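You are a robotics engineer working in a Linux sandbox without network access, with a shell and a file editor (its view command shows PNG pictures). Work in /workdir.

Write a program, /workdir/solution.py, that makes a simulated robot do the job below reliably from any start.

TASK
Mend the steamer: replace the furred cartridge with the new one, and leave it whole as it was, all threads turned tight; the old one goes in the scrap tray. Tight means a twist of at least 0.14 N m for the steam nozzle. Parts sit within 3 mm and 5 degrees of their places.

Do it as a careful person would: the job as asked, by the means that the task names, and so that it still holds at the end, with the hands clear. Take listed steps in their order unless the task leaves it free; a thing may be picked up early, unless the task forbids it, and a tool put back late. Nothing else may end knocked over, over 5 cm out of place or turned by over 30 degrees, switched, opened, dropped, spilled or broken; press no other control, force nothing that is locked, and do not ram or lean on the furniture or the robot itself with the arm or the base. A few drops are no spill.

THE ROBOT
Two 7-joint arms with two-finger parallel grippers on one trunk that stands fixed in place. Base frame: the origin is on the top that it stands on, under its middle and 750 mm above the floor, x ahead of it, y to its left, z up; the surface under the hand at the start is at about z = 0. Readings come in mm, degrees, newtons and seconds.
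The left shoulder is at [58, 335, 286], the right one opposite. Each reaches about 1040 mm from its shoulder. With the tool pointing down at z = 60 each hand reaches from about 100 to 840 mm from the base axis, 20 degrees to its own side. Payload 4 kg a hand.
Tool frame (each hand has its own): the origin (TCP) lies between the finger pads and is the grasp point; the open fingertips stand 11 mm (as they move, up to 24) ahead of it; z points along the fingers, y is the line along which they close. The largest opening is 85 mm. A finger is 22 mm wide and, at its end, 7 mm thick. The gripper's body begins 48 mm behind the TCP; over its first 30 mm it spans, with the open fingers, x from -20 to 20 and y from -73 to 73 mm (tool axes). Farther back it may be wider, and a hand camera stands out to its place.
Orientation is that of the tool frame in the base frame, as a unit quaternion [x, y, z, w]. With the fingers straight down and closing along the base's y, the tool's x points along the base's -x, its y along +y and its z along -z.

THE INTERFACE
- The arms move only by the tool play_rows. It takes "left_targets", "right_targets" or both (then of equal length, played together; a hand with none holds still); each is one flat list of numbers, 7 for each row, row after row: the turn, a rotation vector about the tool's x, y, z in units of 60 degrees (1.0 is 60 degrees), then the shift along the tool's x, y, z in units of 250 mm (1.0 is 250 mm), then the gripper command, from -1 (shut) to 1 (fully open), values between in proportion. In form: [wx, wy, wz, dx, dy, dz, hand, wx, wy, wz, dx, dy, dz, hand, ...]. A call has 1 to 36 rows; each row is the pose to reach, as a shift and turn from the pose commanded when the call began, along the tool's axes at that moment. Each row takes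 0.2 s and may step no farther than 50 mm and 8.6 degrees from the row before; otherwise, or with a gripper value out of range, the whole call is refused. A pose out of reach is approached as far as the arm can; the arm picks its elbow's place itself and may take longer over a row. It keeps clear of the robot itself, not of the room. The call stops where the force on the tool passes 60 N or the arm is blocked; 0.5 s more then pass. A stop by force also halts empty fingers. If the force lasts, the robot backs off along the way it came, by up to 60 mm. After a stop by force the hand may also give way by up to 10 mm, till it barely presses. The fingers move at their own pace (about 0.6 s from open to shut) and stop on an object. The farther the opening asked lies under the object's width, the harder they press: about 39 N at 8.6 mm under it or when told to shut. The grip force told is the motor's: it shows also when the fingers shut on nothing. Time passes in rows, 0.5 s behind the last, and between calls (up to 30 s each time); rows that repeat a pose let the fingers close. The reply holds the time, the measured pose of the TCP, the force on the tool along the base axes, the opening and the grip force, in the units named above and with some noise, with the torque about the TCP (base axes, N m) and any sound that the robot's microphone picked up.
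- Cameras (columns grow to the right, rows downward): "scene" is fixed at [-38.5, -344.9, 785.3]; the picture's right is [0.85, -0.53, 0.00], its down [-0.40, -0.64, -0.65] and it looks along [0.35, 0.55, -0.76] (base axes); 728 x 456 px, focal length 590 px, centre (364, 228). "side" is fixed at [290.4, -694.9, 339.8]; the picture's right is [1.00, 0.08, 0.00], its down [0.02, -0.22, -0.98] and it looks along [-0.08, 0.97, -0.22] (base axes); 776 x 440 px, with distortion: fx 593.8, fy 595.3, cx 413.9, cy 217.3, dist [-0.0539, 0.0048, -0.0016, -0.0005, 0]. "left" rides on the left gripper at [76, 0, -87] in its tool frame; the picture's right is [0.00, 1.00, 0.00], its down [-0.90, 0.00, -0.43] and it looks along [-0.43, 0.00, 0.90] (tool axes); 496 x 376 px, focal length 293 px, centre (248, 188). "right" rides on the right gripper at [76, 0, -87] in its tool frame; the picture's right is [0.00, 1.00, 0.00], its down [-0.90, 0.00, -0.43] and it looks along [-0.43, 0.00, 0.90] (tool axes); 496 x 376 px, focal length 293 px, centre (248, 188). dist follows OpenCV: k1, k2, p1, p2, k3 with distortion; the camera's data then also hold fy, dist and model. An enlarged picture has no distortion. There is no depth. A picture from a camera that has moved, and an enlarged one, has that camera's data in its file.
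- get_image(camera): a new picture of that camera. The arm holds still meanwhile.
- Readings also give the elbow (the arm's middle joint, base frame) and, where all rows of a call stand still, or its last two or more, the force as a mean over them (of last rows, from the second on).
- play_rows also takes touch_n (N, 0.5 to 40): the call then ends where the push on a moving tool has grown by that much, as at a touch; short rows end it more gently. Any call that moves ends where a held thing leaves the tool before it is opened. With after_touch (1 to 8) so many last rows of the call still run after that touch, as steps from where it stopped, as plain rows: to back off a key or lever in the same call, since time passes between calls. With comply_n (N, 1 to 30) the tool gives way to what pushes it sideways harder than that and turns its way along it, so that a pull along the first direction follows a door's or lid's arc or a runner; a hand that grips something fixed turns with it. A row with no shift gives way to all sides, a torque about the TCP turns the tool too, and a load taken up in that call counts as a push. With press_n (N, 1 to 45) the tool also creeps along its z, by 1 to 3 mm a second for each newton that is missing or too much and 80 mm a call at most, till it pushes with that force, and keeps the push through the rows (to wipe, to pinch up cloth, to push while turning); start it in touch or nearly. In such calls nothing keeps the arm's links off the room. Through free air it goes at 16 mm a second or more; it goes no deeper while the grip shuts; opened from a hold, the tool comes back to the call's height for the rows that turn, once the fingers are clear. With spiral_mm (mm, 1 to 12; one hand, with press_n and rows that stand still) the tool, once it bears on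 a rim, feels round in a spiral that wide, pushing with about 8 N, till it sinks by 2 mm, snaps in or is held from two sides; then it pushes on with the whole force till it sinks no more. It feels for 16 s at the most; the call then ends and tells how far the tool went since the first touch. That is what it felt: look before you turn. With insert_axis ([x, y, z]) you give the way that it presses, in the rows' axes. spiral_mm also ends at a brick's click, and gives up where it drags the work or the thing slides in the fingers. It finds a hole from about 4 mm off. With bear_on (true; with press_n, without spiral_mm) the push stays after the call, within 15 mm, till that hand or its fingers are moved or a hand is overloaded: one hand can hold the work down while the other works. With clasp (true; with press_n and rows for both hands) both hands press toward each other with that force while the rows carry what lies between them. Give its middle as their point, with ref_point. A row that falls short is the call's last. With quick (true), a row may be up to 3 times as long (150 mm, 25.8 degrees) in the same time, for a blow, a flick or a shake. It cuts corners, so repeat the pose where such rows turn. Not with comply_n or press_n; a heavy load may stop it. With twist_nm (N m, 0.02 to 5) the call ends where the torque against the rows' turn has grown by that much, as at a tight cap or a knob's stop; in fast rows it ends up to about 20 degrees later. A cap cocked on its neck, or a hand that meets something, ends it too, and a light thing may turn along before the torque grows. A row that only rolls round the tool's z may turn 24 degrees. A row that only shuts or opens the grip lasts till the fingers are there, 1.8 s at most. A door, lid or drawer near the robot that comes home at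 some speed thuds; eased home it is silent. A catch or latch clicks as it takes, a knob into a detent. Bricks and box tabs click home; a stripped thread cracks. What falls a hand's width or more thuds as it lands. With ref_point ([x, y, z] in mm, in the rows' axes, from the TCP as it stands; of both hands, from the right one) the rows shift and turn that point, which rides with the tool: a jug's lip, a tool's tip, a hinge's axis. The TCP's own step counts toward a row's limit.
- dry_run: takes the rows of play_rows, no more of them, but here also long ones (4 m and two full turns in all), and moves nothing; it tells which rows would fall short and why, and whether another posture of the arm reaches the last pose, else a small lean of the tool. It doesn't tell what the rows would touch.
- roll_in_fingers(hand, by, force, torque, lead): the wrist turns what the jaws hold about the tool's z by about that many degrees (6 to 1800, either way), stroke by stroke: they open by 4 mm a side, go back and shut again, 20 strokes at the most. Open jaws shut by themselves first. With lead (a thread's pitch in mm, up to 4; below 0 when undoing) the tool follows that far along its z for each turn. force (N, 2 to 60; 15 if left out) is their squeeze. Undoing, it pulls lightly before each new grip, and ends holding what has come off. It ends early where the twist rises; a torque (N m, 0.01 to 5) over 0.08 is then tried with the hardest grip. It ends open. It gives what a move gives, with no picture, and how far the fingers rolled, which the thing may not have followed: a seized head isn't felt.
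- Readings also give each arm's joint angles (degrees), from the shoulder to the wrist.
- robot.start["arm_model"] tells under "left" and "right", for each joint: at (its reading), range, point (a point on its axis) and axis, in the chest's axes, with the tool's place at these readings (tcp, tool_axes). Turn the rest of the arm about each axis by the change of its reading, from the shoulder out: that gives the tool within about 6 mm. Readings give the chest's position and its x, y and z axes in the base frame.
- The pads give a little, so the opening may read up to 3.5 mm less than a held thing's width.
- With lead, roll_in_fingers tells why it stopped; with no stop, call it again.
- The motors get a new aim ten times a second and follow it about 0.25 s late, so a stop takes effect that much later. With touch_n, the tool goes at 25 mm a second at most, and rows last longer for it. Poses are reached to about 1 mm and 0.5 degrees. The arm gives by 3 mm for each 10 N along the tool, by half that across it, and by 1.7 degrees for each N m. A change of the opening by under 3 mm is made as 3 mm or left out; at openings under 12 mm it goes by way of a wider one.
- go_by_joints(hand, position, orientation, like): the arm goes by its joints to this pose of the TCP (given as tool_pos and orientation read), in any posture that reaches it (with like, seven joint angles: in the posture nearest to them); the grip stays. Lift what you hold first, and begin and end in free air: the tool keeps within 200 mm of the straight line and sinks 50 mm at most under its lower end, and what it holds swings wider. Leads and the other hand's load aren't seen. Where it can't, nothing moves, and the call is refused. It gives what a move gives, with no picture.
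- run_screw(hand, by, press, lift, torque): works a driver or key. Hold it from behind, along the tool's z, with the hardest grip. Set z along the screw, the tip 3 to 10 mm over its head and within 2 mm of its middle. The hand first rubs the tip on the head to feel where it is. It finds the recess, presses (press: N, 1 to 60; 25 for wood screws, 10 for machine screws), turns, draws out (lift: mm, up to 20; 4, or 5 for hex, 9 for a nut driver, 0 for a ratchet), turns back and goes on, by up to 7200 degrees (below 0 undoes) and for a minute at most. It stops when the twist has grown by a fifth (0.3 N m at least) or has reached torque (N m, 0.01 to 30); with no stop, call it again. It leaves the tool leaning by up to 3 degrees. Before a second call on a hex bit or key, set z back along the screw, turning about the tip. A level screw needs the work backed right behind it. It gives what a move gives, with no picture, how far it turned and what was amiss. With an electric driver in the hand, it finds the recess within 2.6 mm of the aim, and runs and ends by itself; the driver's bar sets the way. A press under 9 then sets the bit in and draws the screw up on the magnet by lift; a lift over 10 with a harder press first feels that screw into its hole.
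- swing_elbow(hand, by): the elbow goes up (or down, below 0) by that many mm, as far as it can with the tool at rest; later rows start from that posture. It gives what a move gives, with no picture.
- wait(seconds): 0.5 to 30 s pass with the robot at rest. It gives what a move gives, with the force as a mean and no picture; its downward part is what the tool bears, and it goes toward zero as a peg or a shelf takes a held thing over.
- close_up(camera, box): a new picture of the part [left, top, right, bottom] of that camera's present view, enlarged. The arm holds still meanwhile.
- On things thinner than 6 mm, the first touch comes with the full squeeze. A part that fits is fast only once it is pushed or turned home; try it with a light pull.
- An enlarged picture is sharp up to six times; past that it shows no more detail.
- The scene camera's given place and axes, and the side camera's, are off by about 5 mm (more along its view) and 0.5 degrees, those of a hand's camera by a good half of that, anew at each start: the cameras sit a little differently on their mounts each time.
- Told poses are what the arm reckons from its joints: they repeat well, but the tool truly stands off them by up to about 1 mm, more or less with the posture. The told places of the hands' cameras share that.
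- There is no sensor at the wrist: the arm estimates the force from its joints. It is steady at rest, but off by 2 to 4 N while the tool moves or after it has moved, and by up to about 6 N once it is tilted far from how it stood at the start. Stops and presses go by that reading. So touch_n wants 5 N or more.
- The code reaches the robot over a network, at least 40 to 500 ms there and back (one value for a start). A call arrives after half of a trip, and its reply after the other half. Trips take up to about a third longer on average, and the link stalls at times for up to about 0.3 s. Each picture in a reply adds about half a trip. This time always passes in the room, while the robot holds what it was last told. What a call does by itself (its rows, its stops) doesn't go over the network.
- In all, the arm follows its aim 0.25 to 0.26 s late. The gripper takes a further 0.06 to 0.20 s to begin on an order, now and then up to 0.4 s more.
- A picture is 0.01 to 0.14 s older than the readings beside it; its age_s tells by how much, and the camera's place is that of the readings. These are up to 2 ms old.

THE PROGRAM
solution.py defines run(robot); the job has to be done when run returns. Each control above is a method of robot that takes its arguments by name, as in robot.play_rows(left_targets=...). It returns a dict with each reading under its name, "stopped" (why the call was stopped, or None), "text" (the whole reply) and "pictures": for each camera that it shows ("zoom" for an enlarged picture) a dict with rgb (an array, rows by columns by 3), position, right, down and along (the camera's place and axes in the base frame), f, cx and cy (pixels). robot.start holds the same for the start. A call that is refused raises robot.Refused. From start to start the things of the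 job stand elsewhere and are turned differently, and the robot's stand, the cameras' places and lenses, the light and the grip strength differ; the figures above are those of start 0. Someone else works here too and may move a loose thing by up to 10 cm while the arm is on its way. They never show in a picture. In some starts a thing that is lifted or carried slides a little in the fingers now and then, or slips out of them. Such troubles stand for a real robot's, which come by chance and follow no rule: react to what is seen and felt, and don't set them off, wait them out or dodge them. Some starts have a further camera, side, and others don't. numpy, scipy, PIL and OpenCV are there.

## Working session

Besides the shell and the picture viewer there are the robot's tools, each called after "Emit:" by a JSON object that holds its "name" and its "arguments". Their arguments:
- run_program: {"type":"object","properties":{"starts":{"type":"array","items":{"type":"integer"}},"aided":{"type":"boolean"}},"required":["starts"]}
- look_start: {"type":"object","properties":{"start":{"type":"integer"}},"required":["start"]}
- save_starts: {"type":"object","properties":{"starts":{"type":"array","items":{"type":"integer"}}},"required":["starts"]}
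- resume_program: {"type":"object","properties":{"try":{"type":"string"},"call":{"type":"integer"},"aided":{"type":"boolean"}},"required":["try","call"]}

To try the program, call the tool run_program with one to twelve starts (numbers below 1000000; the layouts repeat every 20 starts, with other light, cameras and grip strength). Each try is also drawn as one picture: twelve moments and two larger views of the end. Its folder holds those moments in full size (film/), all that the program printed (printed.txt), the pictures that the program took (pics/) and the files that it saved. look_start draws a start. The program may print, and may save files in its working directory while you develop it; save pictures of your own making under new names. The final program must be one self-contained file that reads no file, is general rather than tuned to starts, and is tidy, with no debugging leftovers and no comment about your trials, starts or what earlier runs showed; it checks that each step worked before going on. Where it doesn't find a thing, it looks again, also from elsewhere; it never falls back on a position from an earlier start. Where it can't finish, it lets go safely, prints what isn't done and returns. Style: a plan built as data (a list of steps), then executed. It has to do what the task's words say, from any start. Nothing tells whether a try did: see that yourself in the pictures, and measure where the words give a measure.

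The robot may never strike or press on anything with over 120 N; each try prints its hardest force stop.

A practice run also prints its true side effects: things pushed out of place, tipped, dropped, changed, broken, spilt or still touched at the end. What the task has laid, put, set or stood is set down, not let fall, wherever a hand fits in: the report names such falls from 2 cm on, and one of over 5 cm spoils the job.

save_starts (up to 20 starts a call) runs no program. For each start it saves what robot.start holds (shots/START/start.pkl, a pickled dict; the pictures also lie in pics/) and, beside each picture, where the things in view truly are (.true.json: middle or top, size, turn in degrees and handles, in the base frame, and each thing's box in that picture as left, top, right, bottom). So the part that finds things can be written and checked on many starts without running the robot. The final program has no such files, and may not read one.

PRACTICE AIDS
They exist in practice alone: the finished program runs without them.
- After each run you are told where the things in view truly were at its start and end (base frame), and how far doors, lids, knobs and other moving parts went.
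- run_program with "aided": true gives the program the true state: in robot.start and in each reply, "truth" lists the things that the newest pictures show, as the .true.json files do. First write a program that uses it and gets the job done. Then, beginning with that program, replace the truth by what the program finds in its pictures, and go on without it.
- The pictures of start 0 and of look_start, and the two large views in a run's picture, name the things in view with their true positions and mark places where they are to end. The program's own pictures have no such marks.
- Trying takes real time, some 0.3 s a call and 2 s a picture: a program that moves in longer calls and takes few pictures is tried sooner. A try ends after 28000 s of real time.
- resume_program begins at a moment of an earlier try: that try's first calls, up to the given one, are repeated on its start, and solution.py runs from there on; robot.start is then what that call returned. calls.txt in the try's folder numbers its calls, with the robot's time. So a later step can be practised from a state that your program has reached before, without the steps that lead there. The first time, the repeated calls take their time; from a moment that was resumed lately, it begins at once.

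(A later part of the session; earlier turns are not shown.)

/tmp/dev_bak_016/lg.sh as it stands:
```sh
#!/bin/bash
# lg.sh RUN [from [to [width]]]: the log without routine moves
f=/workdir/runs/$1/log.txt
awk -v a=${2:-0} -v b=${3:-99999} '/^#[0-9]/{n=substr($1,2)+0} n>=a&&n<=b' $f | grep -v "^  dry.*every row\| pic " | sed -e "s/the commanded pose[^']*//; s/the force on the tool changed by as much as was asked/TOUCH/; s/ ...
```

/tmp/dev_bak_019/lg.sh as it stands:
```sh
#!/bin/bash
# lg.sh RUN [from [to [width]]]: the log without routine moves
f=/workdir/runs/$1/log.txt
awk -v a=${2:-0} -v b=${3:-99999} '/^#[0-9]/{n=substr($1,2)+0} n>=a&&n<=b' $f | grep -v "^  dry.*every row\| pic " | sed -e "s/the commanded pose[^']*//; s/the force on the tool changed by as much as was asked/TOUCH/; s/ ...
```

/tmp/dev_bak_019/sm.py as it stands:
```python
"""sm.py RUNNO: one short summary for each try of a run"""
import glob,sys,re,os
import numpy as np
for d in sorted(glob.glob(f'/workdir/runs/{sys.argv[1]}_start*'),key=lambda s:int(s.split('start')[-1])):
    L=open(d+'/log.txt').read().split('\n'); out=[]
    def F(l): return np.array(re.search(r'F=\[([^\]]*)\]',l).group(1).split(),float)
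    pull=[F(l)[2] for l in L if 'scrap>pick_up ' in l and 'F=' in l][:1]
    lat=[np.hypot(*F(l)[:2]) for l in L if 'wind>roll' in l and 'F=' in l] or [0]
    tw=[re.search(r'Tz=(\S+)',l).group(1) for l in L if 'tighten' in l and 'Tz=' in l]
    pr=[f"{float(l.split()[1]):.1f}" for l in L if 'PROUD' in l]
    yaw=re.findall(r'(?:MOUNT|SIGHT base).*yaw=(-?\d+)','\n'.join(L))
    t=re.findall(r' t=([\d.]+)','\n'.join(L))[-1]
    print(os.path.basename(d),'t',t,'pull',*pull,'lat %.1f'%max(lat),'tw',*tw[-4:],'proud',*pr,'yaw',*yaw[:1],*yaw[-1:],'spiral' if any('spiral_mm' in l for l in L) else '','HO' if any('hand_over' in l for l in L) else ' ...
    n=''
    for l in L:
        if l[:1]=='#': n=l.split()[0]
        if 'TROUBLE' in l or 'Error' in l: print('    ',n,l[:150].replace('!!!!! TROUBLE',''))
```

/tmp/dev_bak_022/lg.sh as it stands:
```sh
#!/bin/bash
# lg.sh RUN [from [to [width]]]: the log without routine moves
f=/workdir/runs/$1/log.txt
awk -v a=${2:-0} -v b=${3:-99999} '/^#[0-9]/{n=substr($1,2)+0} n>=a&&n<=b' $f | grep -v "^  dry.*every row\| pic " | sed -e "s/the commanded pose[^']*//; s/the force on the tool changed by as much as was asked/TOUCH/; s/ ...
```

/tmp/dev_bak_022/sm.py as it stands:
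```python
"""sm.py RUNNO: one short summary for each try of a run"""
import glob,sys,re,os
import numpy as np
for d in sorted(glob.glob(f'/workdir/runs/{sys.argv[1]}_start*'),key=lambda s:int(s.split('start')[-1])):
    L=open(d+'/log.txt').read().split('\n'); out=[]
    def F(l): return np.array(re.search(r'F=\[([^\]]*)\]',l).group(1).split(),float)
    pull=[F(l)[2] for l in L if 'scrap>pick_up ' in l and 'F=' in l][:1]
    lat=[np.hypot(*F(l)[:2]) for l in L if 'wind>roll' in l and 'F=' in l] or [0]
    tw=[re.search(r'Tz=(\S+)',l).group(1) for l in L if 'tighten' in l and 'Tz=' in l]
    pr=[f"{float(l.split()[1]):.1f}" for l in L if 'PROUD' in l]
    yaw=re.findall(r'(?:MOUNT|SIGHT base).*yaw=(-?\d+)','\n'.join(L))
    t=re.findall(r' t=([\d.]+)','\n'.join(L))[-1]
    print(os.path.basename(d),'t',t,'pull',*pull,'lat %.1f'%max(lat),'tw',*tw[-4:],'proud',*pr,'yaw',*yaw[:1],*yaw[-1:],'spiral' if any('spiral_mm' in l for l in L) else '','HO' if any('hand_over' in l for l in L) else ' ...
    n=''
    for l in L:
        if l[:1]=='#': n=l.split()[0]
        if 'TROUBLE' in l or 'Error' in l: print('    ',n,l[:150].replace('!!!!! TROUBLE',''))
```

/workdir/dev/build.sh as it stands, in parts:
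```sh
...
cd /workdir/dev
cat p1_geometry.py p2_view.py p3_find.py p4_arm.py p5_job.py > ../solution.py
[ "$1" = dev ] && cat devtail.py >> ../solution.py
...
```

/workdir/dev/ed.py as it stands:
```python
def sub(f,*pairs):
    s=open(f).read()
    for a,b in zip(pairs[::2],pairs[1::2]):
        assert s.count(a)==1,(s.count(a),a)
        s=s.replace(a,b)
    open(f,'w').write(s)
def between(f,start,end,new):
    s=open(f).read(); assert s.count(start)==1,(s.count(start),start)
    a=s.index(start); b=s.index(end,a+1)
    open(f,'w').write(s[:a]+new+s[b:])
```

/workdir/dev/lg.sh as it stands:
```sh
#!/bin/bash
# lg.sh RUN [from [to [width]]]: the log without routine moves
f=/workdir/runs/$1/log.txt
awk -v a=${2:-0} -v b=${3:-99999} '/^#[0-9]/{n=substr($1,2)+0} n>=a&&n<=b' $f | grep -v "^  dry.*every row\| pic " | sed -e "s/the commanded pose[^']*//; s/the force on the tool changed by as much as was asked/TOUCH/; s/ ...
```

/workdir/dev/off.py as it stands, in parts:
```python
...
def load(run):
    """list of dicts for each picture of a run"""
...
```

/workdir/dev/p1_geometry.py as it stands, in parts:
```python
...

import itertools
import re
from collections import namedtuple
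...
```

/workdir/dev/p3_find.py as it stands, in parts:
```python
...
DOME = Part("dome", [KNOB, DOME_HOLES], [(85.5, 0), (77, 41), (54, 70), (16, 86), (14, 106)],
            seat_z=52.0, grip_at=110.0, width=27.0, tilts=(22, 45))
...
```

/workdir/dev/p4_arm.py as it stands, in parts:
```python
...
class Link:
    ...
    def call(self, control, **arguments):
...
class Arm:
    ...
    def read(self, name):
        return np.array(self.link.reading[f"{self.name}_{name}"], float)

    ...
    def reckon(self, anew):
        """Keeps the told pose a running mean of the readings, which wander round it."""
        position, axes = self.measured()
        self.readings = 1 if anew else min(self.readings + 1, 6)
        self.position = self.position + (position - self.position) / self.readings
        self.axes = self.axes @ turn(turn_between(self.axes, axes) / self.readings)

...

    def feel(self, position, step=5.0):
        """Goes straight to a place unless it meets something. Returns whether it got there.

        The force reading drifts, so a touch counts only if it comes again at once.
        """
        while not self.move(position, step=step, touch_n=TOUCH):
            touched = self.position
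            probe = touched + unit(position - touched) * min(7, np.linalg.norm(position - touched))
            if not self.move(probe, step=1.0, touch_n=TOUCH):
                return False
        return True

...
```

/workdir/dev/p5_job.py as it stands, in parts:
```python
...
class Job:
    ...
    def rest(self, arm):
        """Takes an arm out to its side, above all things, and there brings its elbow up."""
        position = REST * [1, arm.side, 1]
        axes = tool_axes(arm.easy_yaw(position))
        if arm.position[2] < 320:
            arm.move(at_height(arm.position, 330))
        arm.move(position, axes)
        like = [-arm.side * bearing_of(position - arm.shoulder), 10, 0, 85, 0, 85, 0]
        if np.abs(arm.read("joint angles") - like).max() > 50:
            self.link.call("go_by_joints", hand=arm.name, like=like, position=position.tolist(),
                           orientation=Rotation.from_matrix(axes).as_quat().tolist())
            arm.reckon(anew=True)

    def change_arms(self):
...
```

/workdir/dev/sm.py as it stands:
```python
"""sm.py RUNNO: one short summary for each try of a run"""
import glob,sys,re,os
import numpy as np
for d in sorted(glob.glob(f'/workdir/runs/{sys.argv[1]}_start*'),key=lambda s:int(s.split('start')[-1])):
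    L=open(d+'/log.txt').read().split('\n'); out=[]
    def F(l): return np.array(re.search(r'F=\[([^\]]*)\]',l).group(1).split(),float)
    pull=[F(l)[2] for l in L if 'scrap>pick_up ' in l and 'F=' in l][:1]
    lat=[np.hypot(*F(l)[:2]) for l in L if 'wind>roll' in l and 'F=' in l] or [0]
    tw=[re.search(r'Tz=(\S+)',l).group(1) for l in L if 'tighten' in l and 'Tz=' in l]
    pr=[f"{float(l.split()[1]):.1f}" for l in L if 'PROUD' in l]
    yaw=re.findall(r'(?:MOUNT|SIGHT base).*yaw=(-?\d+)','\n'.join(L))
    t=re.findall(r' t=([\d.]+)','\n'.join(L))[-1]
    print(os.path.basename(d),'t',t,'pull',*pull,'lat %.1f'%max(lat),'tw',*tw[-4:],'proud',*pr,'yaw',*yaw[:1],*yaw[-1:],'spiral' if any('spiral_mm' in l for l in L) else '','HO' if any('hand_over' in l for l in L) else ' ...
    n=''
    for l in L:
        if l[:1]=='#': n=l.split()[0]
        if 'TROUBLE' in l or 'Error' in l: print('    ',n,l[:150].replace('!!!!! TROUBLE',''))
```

```bash
cd /workdir/dev; python3 sm.py 024; grep -n "go_by_joints\|refused" ../runs/024_start4/log.txt | cut -c1-200; ./lg.sh 024_start13 0 9999 200 | grep -n "TROUBLE\|SIGHT nozzle\|HOLD noz" | tail -30
```

```text
024_start4 t 677.3 pull lat 5.7 tw 0.56 0.68 0.76 1.01 proud -0.9 yaw -54 -54  HO pop snap
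     #115  INJECT nozzle 92.0
     #117  the nozzle has slipped out of the fingers
     #156  go_by_joints was refused: it found no way there; nothing moved
     #158  go_by_joints was refused: it found no way there; nothing moved
     #243  go_by_joints was refused: it found no way there; nothing moved
     #264  INJECT nozzle 96.0
     #266  the nozzle has slipped out of the fingers
024_start5 t 616.8 pull lat 4.9 tw 0.19 0.16 0.48 1.04 proud -0.5 yaw -49 -49  HO pop snap
     #112  INJECT nozzle 35.0
     #114  the nozzle has slipped out of the fingers
     #250  INJECT nozzle 96.0
     #252  the nozzle has slipped out of the fingers
     #379  the dome has slipped out of the fingers
024_start7 t 653.0 pull lat 6.1 tw 0.33 0.26 0.5 0.87 proud 0.0 yaw -73 -73 spiral HO pop snap
     #112  INJECT nozzle 100.0
     #114  the nozzle has slipped out of the fingers
     #238  INJECT nozzle 30.0
     #240  the nozzle has slipped out of the fingers
024_start13 t 700.9 pull lat 2.8 tw proud -0.6 yaw -101 -101  HO pop
     #113  INJECT nozzle 100.0
     #115  the nozzle has slipped out of the fingers
     #259  INJECT nozzle 30.0
     #261  the nozzle has slipped out of the fingers
     #272  no hand can get at the nozzle
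     #300  no hand can get at the nozzle
     #317  no hand can get at the nozzle
     #344  no hand can get at the nozzle
     #360  no hand can get at the nozzle
     #376  no hand can get at the nozzle
     #393  no hand can get at the nozzle
39:#32 go_by_joints time_s: 52.0
208:!!!!! TROUBLE go_by_joints was refused: it found no way there; nothing moved
211:!!!!! TROUBLE go_by_joints was refused: it found no way there; nothing moved
315:!!!!! TROUBLE go_by_joints was refused: it found no way there; nothing moved
320:#247 go_by_joints time_s: 410.6
400:#301 go_by_joints time_s: 504.2
531:#409 go_by_joints time_s: 676.6
324: SIGHT nozzle False 81 0.17 0.3 TRUE c=[194.0, 66.0, 27.0] tilt=90 yaw=100.0
326: SIGHT nozzle False 81 0.34 0.39 TRUE c=[194.0, 66.0, 27.0] tilt=90 yaw=100.0
327: SIGHT nozzle False 81 0.26 0.67 TRUE c=[194.0, 66.0, 27.0] tilt=90 yaw=100.0
328: SIGHT nozzle False 81 0.11 0.36 TRUE c=[194.0, 66.0, 27.0] tilt=90 yaw=100.0
329: SIGHT nozzle False 1 0.0 0.0 TRUE c=[194.0, 66.0, 27.0] tilt=90 yaw=100.0
331: SIGHT nozzle True 81 0.49 0.69 [193.58 63.53 23.6 ] tilt=92.7 TRUE c=[194.0, 66.0, 27.0] tilt=90 yaw=100.0
333: SIGHT nozzle True 81 0.61 0.61 [191.83 65.65 25.24] tilt=92.3 TRUE c=[194.0, 66.0, 27.0] tilt=90 yaw=100.0
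336:!!!!! TROUBLE no hand can get at the nozzle
340: SIGHT nozzle False 81 0.08 0.32 TRUE c=[194.0, 66.0, 27.0] tilt=90 yaw=100.0
341: SIGHT nozzle False 81 0.0 0.07 TRUE c=[194.0, 66.0, 27.0] tilt=90 yaw=100.0
342: SIGHT nozzle False 51 0.12 0.46 TRUE c=[194.0, 66.0, 27.0] tilt=90 yaw=100.0
343: SIGHT nozzle False 11 0.04 0.23 TRUE c=[194.0, 66.0, 27.0] tilt=90 yaw=100.0
345: SIGHT nozzle True 81 0.54 0.75 [193.91 66.85 26.25] tilt=91.9 TRUE c=[194.0, 66.0, 27.0] tilt=90 yaw=100.0
347: SIGHT nozzle True 81 0.53 0.8 [193.36 64.82 29.5 ] tilt=93.5 TRUE c=[194.0, 66.0, 27.0] tilt=90 yaw=100.0
350:!!!!! TROUBLE no hand can get at the nozzle
354: SIGHT nozzle False 51 0.0 0.0 TRUE c=[194.0, 66.0, 27.0] tilt=90 yaw=100.0
355: SIGHT nozzle False 81 0.25 0.25 TRUE c=[194.0, 66.0, 27.0] tilt=90 yaw=100.0
356: SIGHT nozzle False 81 0.12 0.41 TRUE c=[194.0, 66.0, 27.0] tilt=90 yaw=100.0
357: SIGHT nozzle False 3 0.0 0.0 TRUE c=[194.0, 66.0, 27.0] tilt=90 yaw=100.0
359: SIGHT nozzle False 71 0.36 0.38 TRUE c=[194.0, 66.0, 27.0] tilt=90 yaw=100.0
360: SIGHT nozzle True 81 0.42 0.72 [194.15 64.97 25.71] tilt=92.6 TRUE c=[194.0, 66.0, 27.0] tilt=90 yaw=100.0
362: SIGHT nozzle True 81 0.6 0.62 [191.56 67.66 20.52] tilt=88.8 TRUE c=[194.0, 66.0, 27.0] tilt=90 yaw=100.0
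365:!!!!! TROUBLE no hand can get at the nozzle
369: SIGHT nozzle False 81 0.09 0.27 TRUE c=[194.0, 66.0, 27.0] tilt=90 yaw=100.0
370: SIGHT nozzle False 27 0.23 0.3 TRUE c=[194.0, 66.0, 27.0] tilt=90 yaw=100.0
371: SIGHT nozzle False 81 0.0 0.06 TRUE c=[194.0, 66.0, 27.0] tilt=90 yaw=100.0
372: SIGHT nozzle False 81 0.18 0.45 TRUE c=[194.0, 66.0, 27.0] tilt=90 yaw=100.0
374: SIGHT nozzle True 81 0.48 0.76 [194.17 66.85 26.59] tilt=91.4 TRUE c=[194.0, 66.0, 27.0] tilt=90 yaw=100.0
376: SIGHT nozzle True 81 0.54 0.69 [193.1 64.56 27.12] tilt=91.5 TRUE c=[194.0, 66.0, 27.0] tilt=90 yaw=100.0
396:!!!!! TROUBLE no hand can get at the nozzle
```

```bash
cd /workdir/dev; ./lg.sh 024_start4 117 160 210 | cut -c1-210; python3 - <<'E'
import pickle
s,rec=pickle.load(open('/workdir/runs/024_start4/rec.pkl','rb'))
for i,(c,kw,r,w) in enumerate(rec):
    if w.endswith('rest') and i>140 and 'left_joint angles' in r: print(i,c,w[-30:],r['left_joint angles'],r['right_joint angles'])
E
```

```text
#117 travel>grip r t=190.3 p=[239.3 39.1 159.6] e=[-0.15 -0.55 0.14] y=-40 l=[0.26 0.39] F=[ 0.5 -1.8 0.2] Tz=0.11 w=0.0 q7=66 
!!!!! TROUBLE the nozzle has slipped out of the fingers
===== draw back
#118 recover>rest l t=191.1 p=[329.7 620. 379.7] e=[-0.3 0. -0.3] y=-133 l=[-0.01 -0.26] F=[ 0.3 -1.3 0.1] Tz=-0.07 w=85.2 q7=1 
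#119 recover>grip r t=192.5 p=[239.3 39.1 159.5] e=[-0.15 -0.55 0.04] y=-40 l=[0.26 0.39] F=[ 0.2 -1.6 0.4] Tz=0.12 w=56.4 q7=66 
#120 recover r t=194.1 p=[240.1 39.4 209.7] e=[ 0.42 -0.07 0.24] y=-40 l=[0.37 0.35] F=[-0.7 -1.2 -1.3] Tz=-0.12 w=56.4 q7=68 
===== set the nozzle aside
 SIGHT nozzle False 81 0.23 0.46 TRUE c=[152.0, 119.0, 26.0] tilt=180 yaw=179.0
 SIGHT nozzle False 81 0.21 0.48 TRUE c=[152.0, 119.0, 26.0] tilt=180 yaw=179.0
 SIGHT nozzle False 29 0.19 0.34 TRUE c=[152.0, 119.0, 26.0] tilt=180 yaw=179.0
 SIGHT nozzle False 45 0.1 0.42 TRUE c=[152.0, 119.0, 26.0] tilt=180 yaw=179.0
#126 find>search r t=202.1 p=[334.4 20.4 414.8] e=[-0.6 0.4 -0.2] y=0 l=[-0.02 21.68] F=[-0.4 -0.7 -1.4] Tz=0.0 w=56.4 q7=122 
 SIGHT nozzle True 1 0.99 0.99 [152.03 118.47 27.19] tilt=180.0 TRUE c=[152.0, 119.0, 26.0] tilt=180 yaw=179.0
#130 visit>travel r t=206.9 p=[151.3 117.9 164.3] e=[-0.73 -0.57 -0.7 ] y=-101 l=[-0.4 0.12] F=[ 0. -1.2 -0.6] Tz=0.05 w=56.4 q7=-4 
 SIGHT nozzle True 1 0.81 0.81 [151.43 117.58 26.85] tilt=180.0 TRUE c=[152.0, 119.0, 26.0] tilt=180 yaw=179.0
#133 line_up>travel r t=211.1 p=[112.2 131.9 150.5] e=[-0.7 0.3 0.22] y=-20 l=[-10.27 -27.86] F=[ 0. 0.7 -0.3] Tz=0.02 w=76.4 q7=40 
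#134 travel>feel r t=213.2 p=[112.7 131.2 113.1] e=[-0.2 -0.4 -0.26] y=-20 l=[-10.18 -27.87] F=[ 1.2 -0.8 -0.9] Tz=0.15 w=76.4 q7=37 {'touch_n': 10.0} 
 SIGHT nozzle True 45 0.75 0.75 [151.38 118.14 26.69] tilt=180.0 TRUE c=[152.0, 119.0, 26.0] tilt=180 yaw=179.0
#136 pick_up>grasp r t=215.2 p=[112.7 131.3 113.4] e=[-0.15 -0.87 0.2 ] y=-20 l=[-10.18 -27.87] F=[ 1.4 -0.7 -0.7] Tz=0.15 w=76.4 q7=37 
#137 grasp>feel r t=218.6 p=[145.7 120.2 52.2] e=[-0.04 0. -0.38] y=-20 l=[-10.21 -27.85] F=[ 0.4 -1. -0.4] Tz=0.12 w=76.4 q7=34 {'touch_n': 10.0} 
 SIGHT nozzle True 3 0.74 0.75 [151.22 117.93 26.28] tilt=180.0 TRUE c=[152.0, 119.0, 26.0] tilt=180 yaw=179.0
#139 shut_on>grip r t=220.5 p=[145.3 120.1 52.3] e=[-0.43 -0.1 -0.21] y=-20 l=[-10.48 -28.18] F=[ 0.9 -1.4 -0.7] Tz=0.1 w=54.8 q7=34 
#140 pick_up>lift r t=222.8 p=[146.1 120.1 69. ] e=[ 0.37 -0.1 0.49] y=-20 l=[-10.48 -28.18] F=[ 1.4 -0.9 -2.2] Tz=0.12 w=54.8 q7=35 
#141 pick_up>lift r t=225.6 p=[145.1 119.8 112.7] e=[-0.63 -0.4 0.19] y=-20 l=[-10.48 -28.18] F=[ 1.3 0. -2.1] Tz=0.06 w=54.8 q7=39 
#142 lift>rise r t=227.2 p=[145. 120.1 179.3] e=[-0.63 -0.03 0.7 ] y=-20 l=[-10.45 -28.04] F=[ 2. -0.8 -1.6] Tz=-0.01 w=54.8 q7=44 
 HOLD nozzle 16 0.79 [-5.2 -0.01 3.61] [0.5 0. 0.87] -> [-5.17 -0.08 4.85] [0.5 0. 0.86] [151.37 117.67 152.17] tilt=179.8 TRUE c=[151.0, 118.0, 152.0] tilt=180 yaw=179.0
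#146 hand_over>travel r t=232.5 p=[380.7 109.9 215.9] e=[ 0.7 -0.1 0.9] y=-90 l=[74.83 -0.24] F=[ 0.6 0.6 -1.2] Tz=0.18 w=54.8 q7=6 
#147 pick_up>hand_over l t=236.4 p=[381.5 227.1 240.5] e=[ 0.5 -0.13 0.41] y=-90 l=[-74.94 -0.09] F=[-2.5 0.2 1.4] Tz=0.24 w=76.4 q7=-21 
 HOLD nozzle 16 0.68 [-5.17 -0.08 4.85] [0.5 0. 0.86] -> [-9.35 0.11 4.4 ] [ 0.6 -0. 0.8] [380.2 135.52 214.78] tilt=68.7 TRUE c=[381.0, 138.0, 216.0] tilt=75 yaw=-145.0
#149 pick_up>hand_over l t=237.9 p=[379.5 197.8 239.3] e=[-0.16 -0.6 -0.01] y=-91 l=[-68.91 -0.16] F=[-2.9 0.5 -0.5] Tz=0.29 w=76.4 q7=-23 
#150 hand_over>feel l t=240.3 p=[380.4 156.3 223.6] e=[ 0.38 -0.18 0.64] y=-90 l=[-69.02 -0.31] F=[-1. 0.2 -0.6] Tz=0.05 w=76.4 q7=-20 {'touch_n': 10.0} 
#151 shut_on>grip l t=242.0 p=[380.6 156.3 223.6] e=[ 0.45 -0.12 0.43] y=-90 l=[-69.02 -0.6 ] F=[-2.3 -0.1 -0.1] Tz=0.27 w=54.8 q7=-20 
#152 let_go>grip r t=243.2 p=[379.9 109.9 215.6] e=[-0.22 -0.08 0.45] y=-90 l=[74.94 -0.04] F=[ 1.1 -0.1 -0.4] Tz=0.21 w=76.8 q7=6 
#153 pick_up>hand_over r t=245.0 p=[379.8 32.6 235.6] e=[-0.28 -0.14 -0.37] y=-90 l=[75. -0.13] F=[ 1.3 -0.7 0.3] Tz=0.38 w=76.8 q7=-7 
#154 hand_over>rest r t=246.4 p=[379.9 32.3 330.5] e=[-0.13 -0.42 0.5 ] y=-90 l=[74.83 -0.19] F=[ 0.9 0.6 -0.1] Tz=0.43 w=76.8 q7=-36 
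#156 hand_over>rest r t=253.4 p=[ 330.1 -619.9 380.2] e=[0.1 0.1 0.2] y=133 l=[ 0.01 -0.26] F=[-0.6 -0.4 -1. ] Tz=0.02 w=76.8 q7=-175 
!!!!! TROUBLE go_by_joints was refused: it found no way there; nothing moved
===== draw back
#158 recover>rest r t=254.2 p=[ 330.1 -619.7 380.1] e=[0.1 0.3 0.1] y=133 l=[-0.09 -0.21] F=[-0.4 0. -1.3] Tz=0.03 w=76.8 q7=-175 
!!!!! TROUBLE go_by_joints was refused: it found no way there; nothing moved
===== set the nozzle aside
 HOLD nozzle 2 1.0 [ 0.9 -0.9 48.15] [-0.01 0. -1. ] -> [-0.96 -0.95 44.41] [ 0.12 0. -0.99] [379.62 139.23 214.58] tilt=75.9 TRUE c=[380.0, 138.0, 215.0] tilt=75 yaw=-145.0
152 play_rows t_aside>pick_up>hand_over>rest [-27.6, 35.3, -10.1, 126.7, -63.0, 70.9, -19.7] [-33.4, 39.4, -64.8, 124.2, 99.4, -34.9, -36.3]
153 play_rows t_aside>pick_up>hand_over>rest [-27.6, 35.2, -10.1, 126.7, -63.0, 70.9, -19.7] [-56.6, 11.8, -21.9, 85.2, 170.6, -93.3, -161.2]
154 play_rows t_aside>pick_up>hand_over>rest [-27.6, 35.2, -10.1, 126.7, -63.0, 70.9, -19.7] [-28.6, 11.2, 23.8, 81.2, 175.3, -88.4, -174.6]
155 play_rows recover>rest [-27.6, 35.2, -10.1, 126.7, -63.0, 70.9, -19.7] [-28.6, 11.1, 23.7, 81.3, 175.4, -88.3, -174.7]
199 play_rows p>suit_arm_to>change_arms>rest [6.2, 1.4, -5.1, 101.0, 0.2, 77.8, 1.1] [-28.6, 11.1, 23.8, 81.3, 175.4, -88.3, -174.6]
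200 play_rows p>suit_arm_to>change_arms>rest [-26.9, 11.6, 25.8, 80.9, -4.9, 88.7, 5.6] [-28.6, 11.1, 23.8, 81.3, 175.4, -88.3, -174.6]
238 play_rows p>suit_arm_to>change_arms>rest [-26.9, 11.6, 25.8, 80.9, -4.9, 88.7, 5.6] [105.0, 33.5, 91.7, 88.8, 146.4, -92.0, -142.3]
239 play_rows p>suit_arm_to>change_arms>rest [-26.9, 11.6, 25.8, 80.9, -4.9, 88.7, 5.6] [7.6, 28.7, 90.9, 82.2, 150.9, -97.3, -147.1]
240 play_rows recover>rest [-27.0, 11.6, 25.9, 80.9, -5.0, 88.7, 5.8] [7.7, 28.6, 91.0, 82.3, 150.9, -97.2, -147.1]
241 play_rows p>suit_arm_to>change_arms>rest [-27.0, 11.6, 25.9, 80.9, -5.0, 88.7, 5.7] [7.7, 28.6, 91.0, 82.1, 150.9, -97.3, -147.2]
242 go_by_joints p>suit_arm_to>change_arms>rest [-27.0, 11.6, 25.9, 80.9, -5.0, 88.7, 5.7] [-43.9, 11.2, 4.4, 80.5, -0.9, 88.5, 1.5]
262 play_rows recover>rest [47.8, 30.7, -26.6, 98.0, 16.1, 55.1, -16.6] [-43.8, 11.2, 4.4, 80.5, -0.9, 88.4, 1.5]
293 play_rows steamer>pick_up>hand_over>rest [-26.4, 38.1, -87.0, 105.0, 16.1, 35.8, 33.4] [-17.0, 16.3, -13.5, 123.1, -50.9, 57.1, -51.4]
294 play_rows steamer>pick_up>hand_over>rest [-86.3, 20.6, -74.2, 86.1, 10.2, 90.5, -3.8] [-17.0, 16.3, -13.5, 123.1, -50.9, 57.2, -51.4]
295 play_rows steamer>pick_up>hand_over>rest [-89.4, 20.9, -62.8, 78.8, 18.5, 91.3, -18.4] [-17.0, 16.3, -13.5, 123.1, -50.9, 57.2, -51.4]
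296 go_by_joints steamer>pick_up>hand_over>rest [-46.3, 11.1, 1.2, 80.6, -0.2, 88.1, 0.6] [-17.0, 16.3, -13.5, 123.1, -50.9, 57.2, -51.4]
402 play_rows withdraw>rest [-46.2, 11.1, 1.3, 80.6, -0.2, 88.2, 0.6] [61.6, 65.8, -61.8, 3.9, 60.2, 111.9, -2.1]
403 play_rows withdraw>rest [-46.2, 11.1, 1.3, 80.6, -0.2, 88.1, 0.6] [-95.5, 37.5, -94.3, 78.6, 38.0, 101.7, -37.9]
404 go_by_joints withdraw>rest [-46.2, 11.1, 1.3, 80.6, -0.2, 88.2, 0.6] [-46.0, 11.2, 1.3, 80.5, 0.0, 88.2, 0.5]
405 play_rows withdraw>rest [-46.2, 11.1, 1.3, 80.6, -0.2, 88.2, 0.6] [-46.0, 11.2, 1.3, 80.5, 0.0, 88.3, 0.5]
```

```bash
cd /workdir/dev; cat > /tmp/e.py <<'E'
exec(open('ed.py').read())
sub('p5_job.py','''        if np.abs(arm.read("joint angles") - like).max() > 50:
            self.link.call("go_by_joints", hand=arm.name, like=like, position=position.tolist(),
                           orientation=Rotation.from_matrix(axes).as_quat().tolist())
            arm.reckon(anew=True)
''','''        for _ in range(4):
            if np.abs(arm.read("joint angles") - like).max() > 50:
                with contextlib.suppress(Trouble):
                    arm.go_by_joints(position, axes, like)
''')
sub('p4_arm.py','''    def feel(self''','''    def go_by_joints(self, position, axes, like):
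        self.link.call("go_by_joints", hand=self.name, like=like, position=position.tolist(),
                       orientation=Rotation.from_matrix(axes).as_quat().tolist())
        self.reckon(anew=True)

    def feel(self''')
sub('p1_geometry.py','import itertools\n','import contextlib\nimport itertools\n')
E
python3 /tmp/e.py; cat > i2.py <<'E'
def _choose_drops(rng):
    return [(DOME, "set_aside", float(rng.uniform(15, 170))), (DOME, "press_on", float(rng.uniform(15, 170)))]
E
cat inj.py i2.py > x.py; ./build.sh dev x.py; rm -rf /tmp/dev_bak_024; mkdir /tmp/dev_bak_024; cp p[1-5]_*.py /tmp/dev_bak_024/
```

```text
1602 ../solution.py
```

Emit:
{"name": "run_program", "arguments": {"starts": [0,2,9,11,15,17], "aided": true}}

```text
start 0: the program ran to its end; ended at 637 s after 385 calls; force stops 0; side effects: none; picture: runs/025_start0/film.png
truly, at the start (base frame, mm): cap steamer middle [276.0, -85.0, 36.0], turned -104.0 degrees; new cartridge middle [242.0, 186.0, 43.0], turned -163.0 degrees; steam dome middle [276.0, -85.0, 105.0], turned -104.0 degrees; scrap tray top [364.0, 285.0, 4.0], turned -85.0 degrees; cap steamer leaflet middle [553.0, 40.0, 133.0], turned -94.0 degrees; scrap tray middle [364.0, 285.0, 15.0], turned -85.0 degrees; box lid middle [263.0, 508.0, 100.0], turned -88.0 degrees; baseball cap middle [294.0, 505.0, 74.0], its own corners [[165.0, 584.0, 38.0], [165.0, 441.0, 27.0], [373.0, 430.0, 60.0], [370.0, 566.0, 82.0]], 71% lying open; cartridge board middle [204.0, 167.0, 12.0], turned -118.0 degrees; storage box middle [263.0, 508.0, 50.0], turned -88.0 degrees
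truly, at the end (base frame, mm): cap steamer middle [276.0, -85.0, 36.0], turned -104.0 degrees; new cartridge middle [277.0, -86.0, 62.0], turned 69.0 degrees; steam dome middle [276.0, -85.0, 105.0], turned -102.0 degrees; furred cartridge middle [369.0, 285.0, 39.0], turned -84.0 degrees; scrap tray top [372.0, 286.0, 4.0], turned -78.0 degrees; box lid middle [263.0, 508.0, 100.0], turned -88.0 degrees; lid of the empty box middle [495.0, -665.0, 100.0], turned -92.0 degrees; baseball cap middle [294.0, 505.0, 74.0], its own corners [[165.0, 584.0, 38.0], [165.0, 441.0, 27.0], [373.0, 430.0, 60.0], [370.0, 566.0, 82.0]], 71% lying open; storage box middle [263.0, 508.0, 50.0], turned -88.0 degrees; lint roller roll middle [222.0, -607.0, 26.0], turned to 0.0 degrees (shut 0.0, open 360.0); baseball cap middle [272.0, 514.0, 49.0], its own corners [[123.0, 580.0, 15.0], [133.0, 430.0, 13.0], [343.0, 438.0, 15.0], [400.0, 607.0, 62.0]], 68% lying open; lint roller middle [215.0, -658.0, 26.0], turned 82.0 degrees; baseball cap middle [269.0, 514.0, 46.0], its own corners [[133.0, 586.0, 6.0], [139.0, 432.0, 6.0], [347.0, 453.0, 14.0], [348.0, 589.0, 16.0]], 70% lying open; empty storage box middle [495.0, -665.0, 50.0], turned -92.0 degrees; sponge middle [390.0, -485.0, 16.0]; cap brush middle [209.0, -428.0, 16.0], turned -62.0 degrees
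truly, parts that move: lint roller roll turns from 0 (shut) to 360 (open) degrees: 0 at the start, 0 to 0 on the way, 0 at the end
set the dome aside: the dome has slipped out of the fingers
push the new cartridge home: the new cartridge has slipped out of the fingers
press the dome on: the dome has slipped out of the fingers
The steamer is mended.

start 2: the program ran to its end; ended at 540 s after 333 calls; force stops 0; side effects: none; picture: runs/025_start2/film.png
truly, at the start (base frame, mm): cap steamer middle [261.0, -8.0, 36.0], turned -38.0 degrees; new cartridge middle [243.0, 222.0, 43.0], turned -104.0 degrees; steam dome middle [261.0, -8.0, 105.0], turned -38.0 degrees; scrap tray top [360.0, 241.0, 4.0], turned -88.0 degrees; cap steamer leaflet middle [562.0, 100.0, 133.0], turned -87.0 degrees; scrap tray middle [360.0, 241.0, 15.0], turned -88.0 degrees; box lid middle [263.0, 508.0, 100.0], turned -88.0 degrees; baseball cap middle [294.0, 505.0, 74.0], its own corners [[165.0, 584.0, 38.0], [165.0, 441.0, 27.0], [373.0, 430.0, 60.0], [370.0, 566.0, 82.0]], 71% lying open; cartridge board middle [243.0, 222.0, 12.0], turned -104.0 degrees; storage box middle [263.0, 508.0, 50.0], turned -88.0 degrees; baseball cap middle [272.0, 514.0, 49.0], its own corners [[123.0, 580.0, 15.0], [133.0, 430.0, 13.0], [343.0, 438.0, 15.0], [400.0, 607.0, 62.0]], 68% lying open; baseball cap middle [269.0, 514.0, 46.0], its own corners [[133.0, 586.0, 6.0], [139.0, 432.0, 6.0], [347.0, 453.0, 14.0], [348.0, 589.0, 16.0]], 70% lying open; spray bottle trigger middle [587.0, -451.0, 225.0], turned to -0.0 degrees (shut 0.0, open 20.0)
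truly, at the end (base frame, mm): cap steamer middle [261.0, -8.0, 36.0], turned -38.0 degrees; new cartridge middle [243.0, 222.0, 43.0], turned -104.0 degrees; steam nozzle middle [261.0, -8.0, 86.0], turned -38.0 degrees; steam dome middle [429.0, -228.0, 48.0], turned 79.0 degrees; scrap tray top [360.0, 241.0, 4.0], turned -88.0 degrees; box lid middle [263.0, 508.0, 100.0], turned -88.0 degrees; lid of the empty box middle [495.0, -665.0, 100.0], turned -92.0 degrees; baseball cap middle [294.0, 505.0, 74.0], its own corners [[165.0, 584.0, 38.0], [165.0, 441.0, 27.0], [373.0, 430.0, 60.0], [370.0, 566.0, 82.0]], 71% lying open; spray bottle trigger middle [587.0, -451.0, 225.0], turned to -0.0 degrees (shut 0.0, open 20.0); storage box middle [263.0, 508.0, 50.0], turned -88.0 degrees; lint roller roll middle [222.0, -607.0, 26.0], turned to 0.0 degrees (shut 0.0, open 360.0); baseball cap middle [272.0, 514.0, 49.0], its own corners [[123.0, 580.0, 15.0], [133.0, 430.0, 13.0], [343.0, 438.0, 15.0], [400.0, 607.0, 62.0]], 68% lying open; lint roller middle [215.0, -658.0, 26.0], turned 82.0 degrees; baseball cap middle [269.0, 514.0, 46.0], its own corners [[133.0, 586.0, 6.0], [139.0, 432.0, 6.0], [347.0, 453.0, 14.0], [348.0, 589.0, 16.0]], 70% lying open; empty storage box middle [495.0, -665.0, 50.0], turned -92.0 degrees; sponge middle [390.0, -485.0, 16.0]
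truly, parts that move: spray bottle trigger turns from 0 (shut) to 20 (open) degrees: -0 at the start, -0 to -0 on the way, -0 at the end; lint roller roll turns from 0 (shut) to 360 (open) degrees: 0 at the start, 0 to 0 on the way, 0 at the end
set the dome aside: the dome has slipped out of the fingers
set the dome aside: the dome is nowhere to be seen
set the dome aside: the dome is nowhere to be seen
set the dome aside: the dome is nowhere to be seen
set the dome aside: the dome is nowhere to be seen
set the dome aside: the dome is nowhere to be seen
set the dome aside: the dome is nowhere to be seen
set the dome aside: the dome is nowhere to be seen
Not done: set the dome aside; unscrew the nozzle; set the nozzle aside; put the old cartridge in the scrap tray; push the new cartridge home; screw the nozzle on tight; press the dome on; see that the old cartridge is still in the tray; take the hands away

start 9: the program ran to its end; ended at 652 s after 417 calls; force stops 0; side effects: none; picture: runs/025_start9/film.png
truly, at the start (base frame, mm): cap steamer middle [230.0, 21.0, 36.0], turned -131.0 degrees; new cartridge middle [184.0, 339.0, 43.0], turned 114.0 degrees; steam dome middle [230.0, 21.0, 105.0], turned -131.0 degrees; scrap tray top [356.0, 359.0, 4.0], turned -84.0 degrees; cap steamer leaflet middle [571.0, 150.0, 133.0], turned -86.0 degrees; scrap tray middle [356.0, 359.0, 15.0], turned -84.0 degrees; box lid middle [263.0, 608.0, 100.0], turned -88.0 degrees; cartridge board middle [225.0, 320.0, 12.0], turned -76.0 degrees; baseball cap middle [294.0, 605.0, 74.0], its own corners [[165.0, 684.0, 38.0], [165.0, 541.0, 27.0], [373.0, 530.0, 60.0], [370.0, 666.0, 82.0]], 71% lying open; storage box middle [263.0, 608.0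, 50.0], turned -88.0 degrees; baseball cap middle [272.0, 614.0, 49.0], its own corners [[123.0, 680.0, 15.0], [133.0, 530.0, 13.0], [343.0, 538.0, 15.0], [400.0, 707.0, 62.0]], 68% lying open; baseball cap middle [269.0, 614.0, 46.0], its own corners [[133.0, 686.0, 6.0], [139.0, 532.0, 6.0], [347.0, 553.0, 14.0], [348.0, 689.0, 16.0]], 70% lying open
truly, at the end (base frame, mm): cap steamer middle [229.0, 21.0, 36.0], turned -131.0 degrees; new cartridge middle [230.0, 22.0, 62.0], turned 112.0 degrees; steam dome middle [229.0, 21.0, 105.0], turned -131.0 degrees; furred cartridge middle [355.0, 358.0, 39.0], turned -63.0 degrees; scrap tray top [356.0, 359.0, 4.0], turned -84.0 degrees; box lid middle [263.0, 608.0, 100.0], turned -88.0 degrees; baseball cap middle [294.0, 605.0, 74.0], its own corners [[165.0, 684.0, 38.0], [165.0, 541.0, 27.0], [373.0, 530.0, 60.0], [370.0, 666.0, 82.0]], 71% lying open; lid of the empty box middle [495.0, -565.0, 100.0], turned -92.0 degrees; storage box middle [263.0, 608.0, 50.0], turned -88.0 degrees; baseball cap middle [272.0, 614.0, 49.0], its own corners [[123.0, 680.0, 15.0], [133.0, 530.0, 13.0], [343.0, 538.0, 15.0], [400.0, 707.0, 62.0]], 68% lying open; baseball cap middle [269.0, 614.0, 46.0], its own corners [[133.0, 686.0, 6.0], [139.0, 532.0, 6.0], [347.0, 553.0, 14.0], [348.0, 689.0, 16.0]], 70% lying open; lint roller middle [215.0, -558.0, 26.0], turned 82.0 degrees; empty storage box middle [495.0, -565.0, 50.0], turned -92.0 degrees; lint roller roll middle [222.0, -507.0, 26.0], turned to 0.0 degrees (shut 0.0, open 360.0); spray bottle trigger middle [587.0, -351.0, 225.0], turned to -0.0 degrees (shut 0.0, open 20.0); sponge middle [390.0, -385.0, 16.0]
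truly, parts that move: spray bottle trigger turns from 0 (shut) to 20 (open) degrees: -0 at the start, -0 to -0 on the way, -0 at the end; lint roller roll turns from 0 (shut) to 360 (open) degrees: 0 at the start, 0 to 0 on the way, 0 at the end
set the dome aside: the dome has slipped out of the fingers
press the dome on: the dome has slipped out of the fingers
The steamer is mended.

start 11: the program ran to its end; ended at 610 s after 352 calls; force stops 0; side effects: none; picture: runs/025_start11/film.png
truly, at the start (base frame, mm): cap steamer middle [268.0, -17.0, 36.0], turned -86.0 degrees; new cartridge middle [247.0, 246.0, 43.0], turned -82.0 degrees; steam dome middle [268.0, -17.0, 105.0], turned -86.0 degrees; scrap tray top [377.0, 283.0, 4.0], turned -76.0 degrees; box lid middle [263.0, 508.0, 100.0], turned -88.0 degrees; cap steamer leaflet middle [568.0, 9.0, 133.0], turned -92.0 degrees; scrap tray middle [377.0, 283.0, 15.0], turned -76.0 degrees; baseball cap middle [294.0, 505.0, 74.0], its own corners [[165.0, 584.0, 38.0], [165.0, 441.0, 27.0], [373.0, 430.0, 60.0], [370.0, 566.0, 82.0]], 71% lying open; storage box middle [263.0, 508.0, 50.0], turned -88.0 degrees; baseball cap middle [272.0, 514.0, 49.0], its own corners [[123.0, 580.0, 15.0], [133.0, 430.0, 13.0], [343.0, 438.0, 15.0], [400.0, 607.0, 62.0]], 68% lying open; cartridge board middle [247.0, 246.0, 12.0], turned -82.0 degrees; baseball cap middle [269.0, 514.0, 46.0], its own corners [[133.0, 586.0, 6.0], [139.0, 432.0, 6.0], [347.0, 453.0, 14.0], [348.0, 589.0, 16.0]], 70% lying open
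truly, at the end (base frame, mm): cap steamer middle [268.0, -17.0, 36.0], turned -86.0 degrees; new cartridge middle [268.0, -16.0, 62.0], turned -97.0 degrees; steam dome middle [268.0, -17.0, 105.0], turned -85.0 degrees; furred cartridge middle [378.0, 284.0, 39.0], turned -76.0 degrees; scrap tray top [377.0, 283.0, 4.0], turned -76.0 degrees; box lid middle [263.0, 508.0, 100.0], turned -88.0 degrees; lid of the empty box middle [495.0, -665.0, 100.0], turned -92.0 degrees; baseball cap middle [294.0, 505.0, 74.0], its own corners [[165.0, 584.0, 38.0], [165.0, 441.0, 27.0], [373.0, 430.0, 60.0], [370.0, 566.0, 82.0]], 71% lying open; spray bottle trigger middle [587.0, -451.0, 225.0], turned to -0.0 degrees (shut 0.0, open 20.0); storage box middle [263.0, 508.0, 50.0], turned -88.0 degrees; lint roller roll middle [222.0, -607.0, 26.0], turned to 0.0 degrees (shut 0.0, open 360.0); baseball cap middle [272.0, 514.0, 49.0], its own corners [[123.0, 580.0, 15.0], [133.0, 430.0, 13.0], [343.0, 438.0, 15.0], [400.0, 607.0, 62.0]], 68% lying open; lint roller middle [215.0, -658.0, 26.0], turned 82.0 degrees; baseball cap middle [269.0, 514.0, 46.0], its own corners [[133.0, 586.0, 6.0], [139.0, 432.0, 6.0], [347.0, 453.0, 14.0], [348.0, 589.0, 16.0]], 70% lying open; empty storage box middle [495.0, -665.0, 50.0], turned -92.0 degrees; sponge middle [390.0, -485.0, 16.0]
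truly, parts that move: spray bottle trigger turns from 0 (shut) to 20 (open) degrees: -0 at the start, -0 to -0 on the way, -0 at the end; lint roller roll turns from 0 (shut) to 360 (open) degrees: 0 at the start, 0 to 0 on the way, 0 at the end
set the dome aside: the dome has slipped out of the fingers
press the dome on: the dome has slipped out of the fingers
The steamer is mended.

start 15: the program ran to its end; ended at 587 s after 358 calls; force stops 0; side effects: none; picture: runs/025_start15/film.png
truly, at the start (base frame, mm): cap steamer middle [250.0, -19.0, 36.0], turned -52.0 degrees; new cartridge middle [169.0, 238.0, 35.0], turned -91.0 degrees; steam dome middle [250.0, -19.0, 105.0], turned -52.0 degrees; scrap tray top [349.0, 267.0, 4.0], turned -82.0 degrees; cap steamer leaflet middle [555.0, 10.0, 133.0], turned -92.0 degrees; scrap tray middle [349.0, 267.0, 15.0], turned -82.0 degrees; box lid middle [263.0, 508.0, 100.0], turned -88.0 degrees; baseball cap middle [294.0, 505.0, 74.0], its own corners [[165.0, 584.0, 38.0], [165.0, 441.0, 27.0], [373.0, 430.0, 60.0], [370.0, 566.0, 82.0]], 71% lying open; cartridge board middle [230.0, 206.0, 12.0], turned -98.0 degrees; storage box middle [263.0, 508.0, 50.0], turned -88.0 degrees; spray bottle trigger middle [587.0, -451.0, 225.0], turned to -0.0 degrees (shut 0.0, open 20.0); baseball cap middle [272.0, 514.0, 49.0], its own corners [[123.0, 580.0, 15.0], [133.0, 430.0, 13.0], [343.0, 438.0, 15.0], [400.0, 607.0, 62.0]], 68% lying open
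truly, at the end (base frame, mm): cap steamer middle [250.0, -19.0, 36.0], turned -52.0 degrees; new cartridge middle [251.0, -18.0, 62.0], turned -107.0 degrees; steam dome middle [250.0, -19.0, 105.0], turned -51.0 degrees; furred cartridge middle [350.0, 267.0, 39.0], turned -47.0 degrees; scrap tray top [349.0, 267.0, 4.0], turned -82.0 degrees; box lid middle [263.0, 508.0, 100.0], turned -88.0 degrees; lid of the empty box middle [495.0, -665.0, 100.0], turned -92.0 degrees; baseball cap middle [294.0, 505.0, 74.0], its own corners [[165.0, 584.0, 38.0], [165.0, 441.0, 27.0], [373.0, 430.0, 60.0], [370.0, 566.0, 82.0]], 71% lying open; spray bottle trigger middle [587.0, -451.0, 225.0], turned to -0.0 degrees (shut 0.0, open 20.0); storage box middle [263.0, 508.0, 50.0], turned -88.0 degrees; lint roller roll middle [222.0, -607.0, 26.0], turned to 0.0 degrees (shut 0.0, open 360.0); baseball cap middle [272.0, 514.0, 49.0], its own corners [[123.0, 580.0, 15.0], [133.0, 430.0, 13.0], [343.0, 438.0, 15.0], [400.0, 607.0, 62.0]], 68% lying open; lint roller middle [215.0, -658.0, 26.0], turned 82.0 degrees; empty storage box middle [495.0, -665.0, 50.0], turned -92.0 degrees; sponge middle [390.0, -485.0, 16.0]; cap brush middle [209.0, -428.0, 16.0], turned -62.0 degrees
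truly, parts that move: spray bottle trigger turns from 0 (shut) to 20 (open) degrees: -0 at the start, -0 to -0 on the way, -0 at the end; lint roller roll turns from 0 (shut) to 360 (open) degrees: 0 at the start, 0 to 0 on the way, 0 at the end
set the dome aside: the dome has slipped out of the fingers
press the dome on: the dome has slipped out of the fingers
The steamer is mended.

start 17: the program ran to its end; ended at 527 s after 337 calls; force stops 0; side effects: none; picture: runs/025_start17/film.png
truly, at the start (base frame, mm): cap steamer middle [281.0, -43.0, 36.0], turned -149.0 degrees; new cartridge middle [264.0, 249.0, 43.0], turned -88.0 degrees; steam dome middle [281.0, -43.0, 105.0], turned -149.0 degrees; scrap tray top [370.0, 255.0, 4.0], turned -97.0 degrees; cap steamer leaflet middle [547.0, 1.0, 133.0], turned -88.0 degrees; scrap tray middle [370.0, 255.0, 15.0], turned -97.0 degrees; cartridge board middle [226.0, 229.0, 12.0], turned -107.0 degrees; box lid middle [263.0, 508.0, 100.0], turned -88.0 degrees; baseball cap middle [294.0, 505.0, 74.0], its own corners [[165.0, 584.0, 38.0], [165.0, 441.0, 27.0], [373.0, 430.0, 60.0], [370.0, 566.0, 82.0]], 71% lying open; storage box middle [263.0, 508.0, 50.0], turned -88.0 degrees; baseball cap middle [272.0, 514.0, 49.0], its own corners [[123.0, 580.0, 15.0], [133.0, 430.0, 13.0], [343.0, 438.0, 15.0], [400.0, 607.0, 62.0]], 68% lying open
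truly, at the end (base frame, mm): cap steamer middle [281.0, -43.0, 36.0], turned -149.0 degrees; new cartridge middle [264.0, 249.0, 43.0], turned -88.0 degrees; steam nozzle middle [281.0, -43.0, 86.0], turned -149.0 degrees; steam dome middle [321.0, -325.0, 48.0], turned 159.0 degrees; scrap tray top [370.0, 255.0, 4.0], turned -97.0 degrees; box lid middle [263.0, 508.0, 100.0], turned -88.0 degrees; lid of the empty box middle [495.0, -665.0, 100.0], turned -92.0 degrees; baseball cap middle [294.0, 505.0, 74.0], its own corners [[165.0, 584.0, 38.0], [165.0, 441.0, 27.0], [373.0, 430.0, 60.0], [370.0, 566.0, 82.0]], 71% lying open; storage box middle [263.0, 508.0, 50.0], turned -88.0 degrees; lint roller roll middle [222.0, -607.0, 26.0], turned to 0.0 degrees (shut 0.0, open 360.0); baseball cap middle [272.0, 514.0, 49.0], its own corners [[123.0, 580.0, 15.0], [133.0, 430.0, 13.0], [343.0, 438.0, 15.0], [400.0, 607.0, 62.0]], 68% lying open; lint roller middle [215.0, -658.0, 26.0], turned 82.0 degrees; empty storage box middle [495.0, -665.0, 50.0], turned -92.0 degrees; sponge middle [390.0, -485.0, 16.0]; cap brush middle [209.0, -428.0, 16.0], turned -62.0 degrees; spray bottle middle [600.0, -485.0, 135.0], turned -70.0 degrees
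truly, parts that move: lint roller roll turns from 0 (shut) to 360 (open) degrees: 0 at the start, 0 to 0 on the way, 0 at the end
set the dome aside: the dome has slipped out of the fingers
set the dome aside: the dome is nowhere to be seen
set the dome aside: the dome is nowhere to be seen
set the dome aside: the dome is nowhere to be seen
set the dome aside: the dome is nowhere to be seen
set the dome aside: the dome is nowhere to be seen
set the dome aside: the dome is nowhere to be seen
set the dome aside: the dome is nowhere to be seen
Not done: set the dome aside; unscrew the nozzle; set the nozzle aside; put the old cartridge in the scrap tray; push the new cartridge home; screw the nozzle on tight; press the dome on; see that the old cartridge is still in the tray; take the hands away
```

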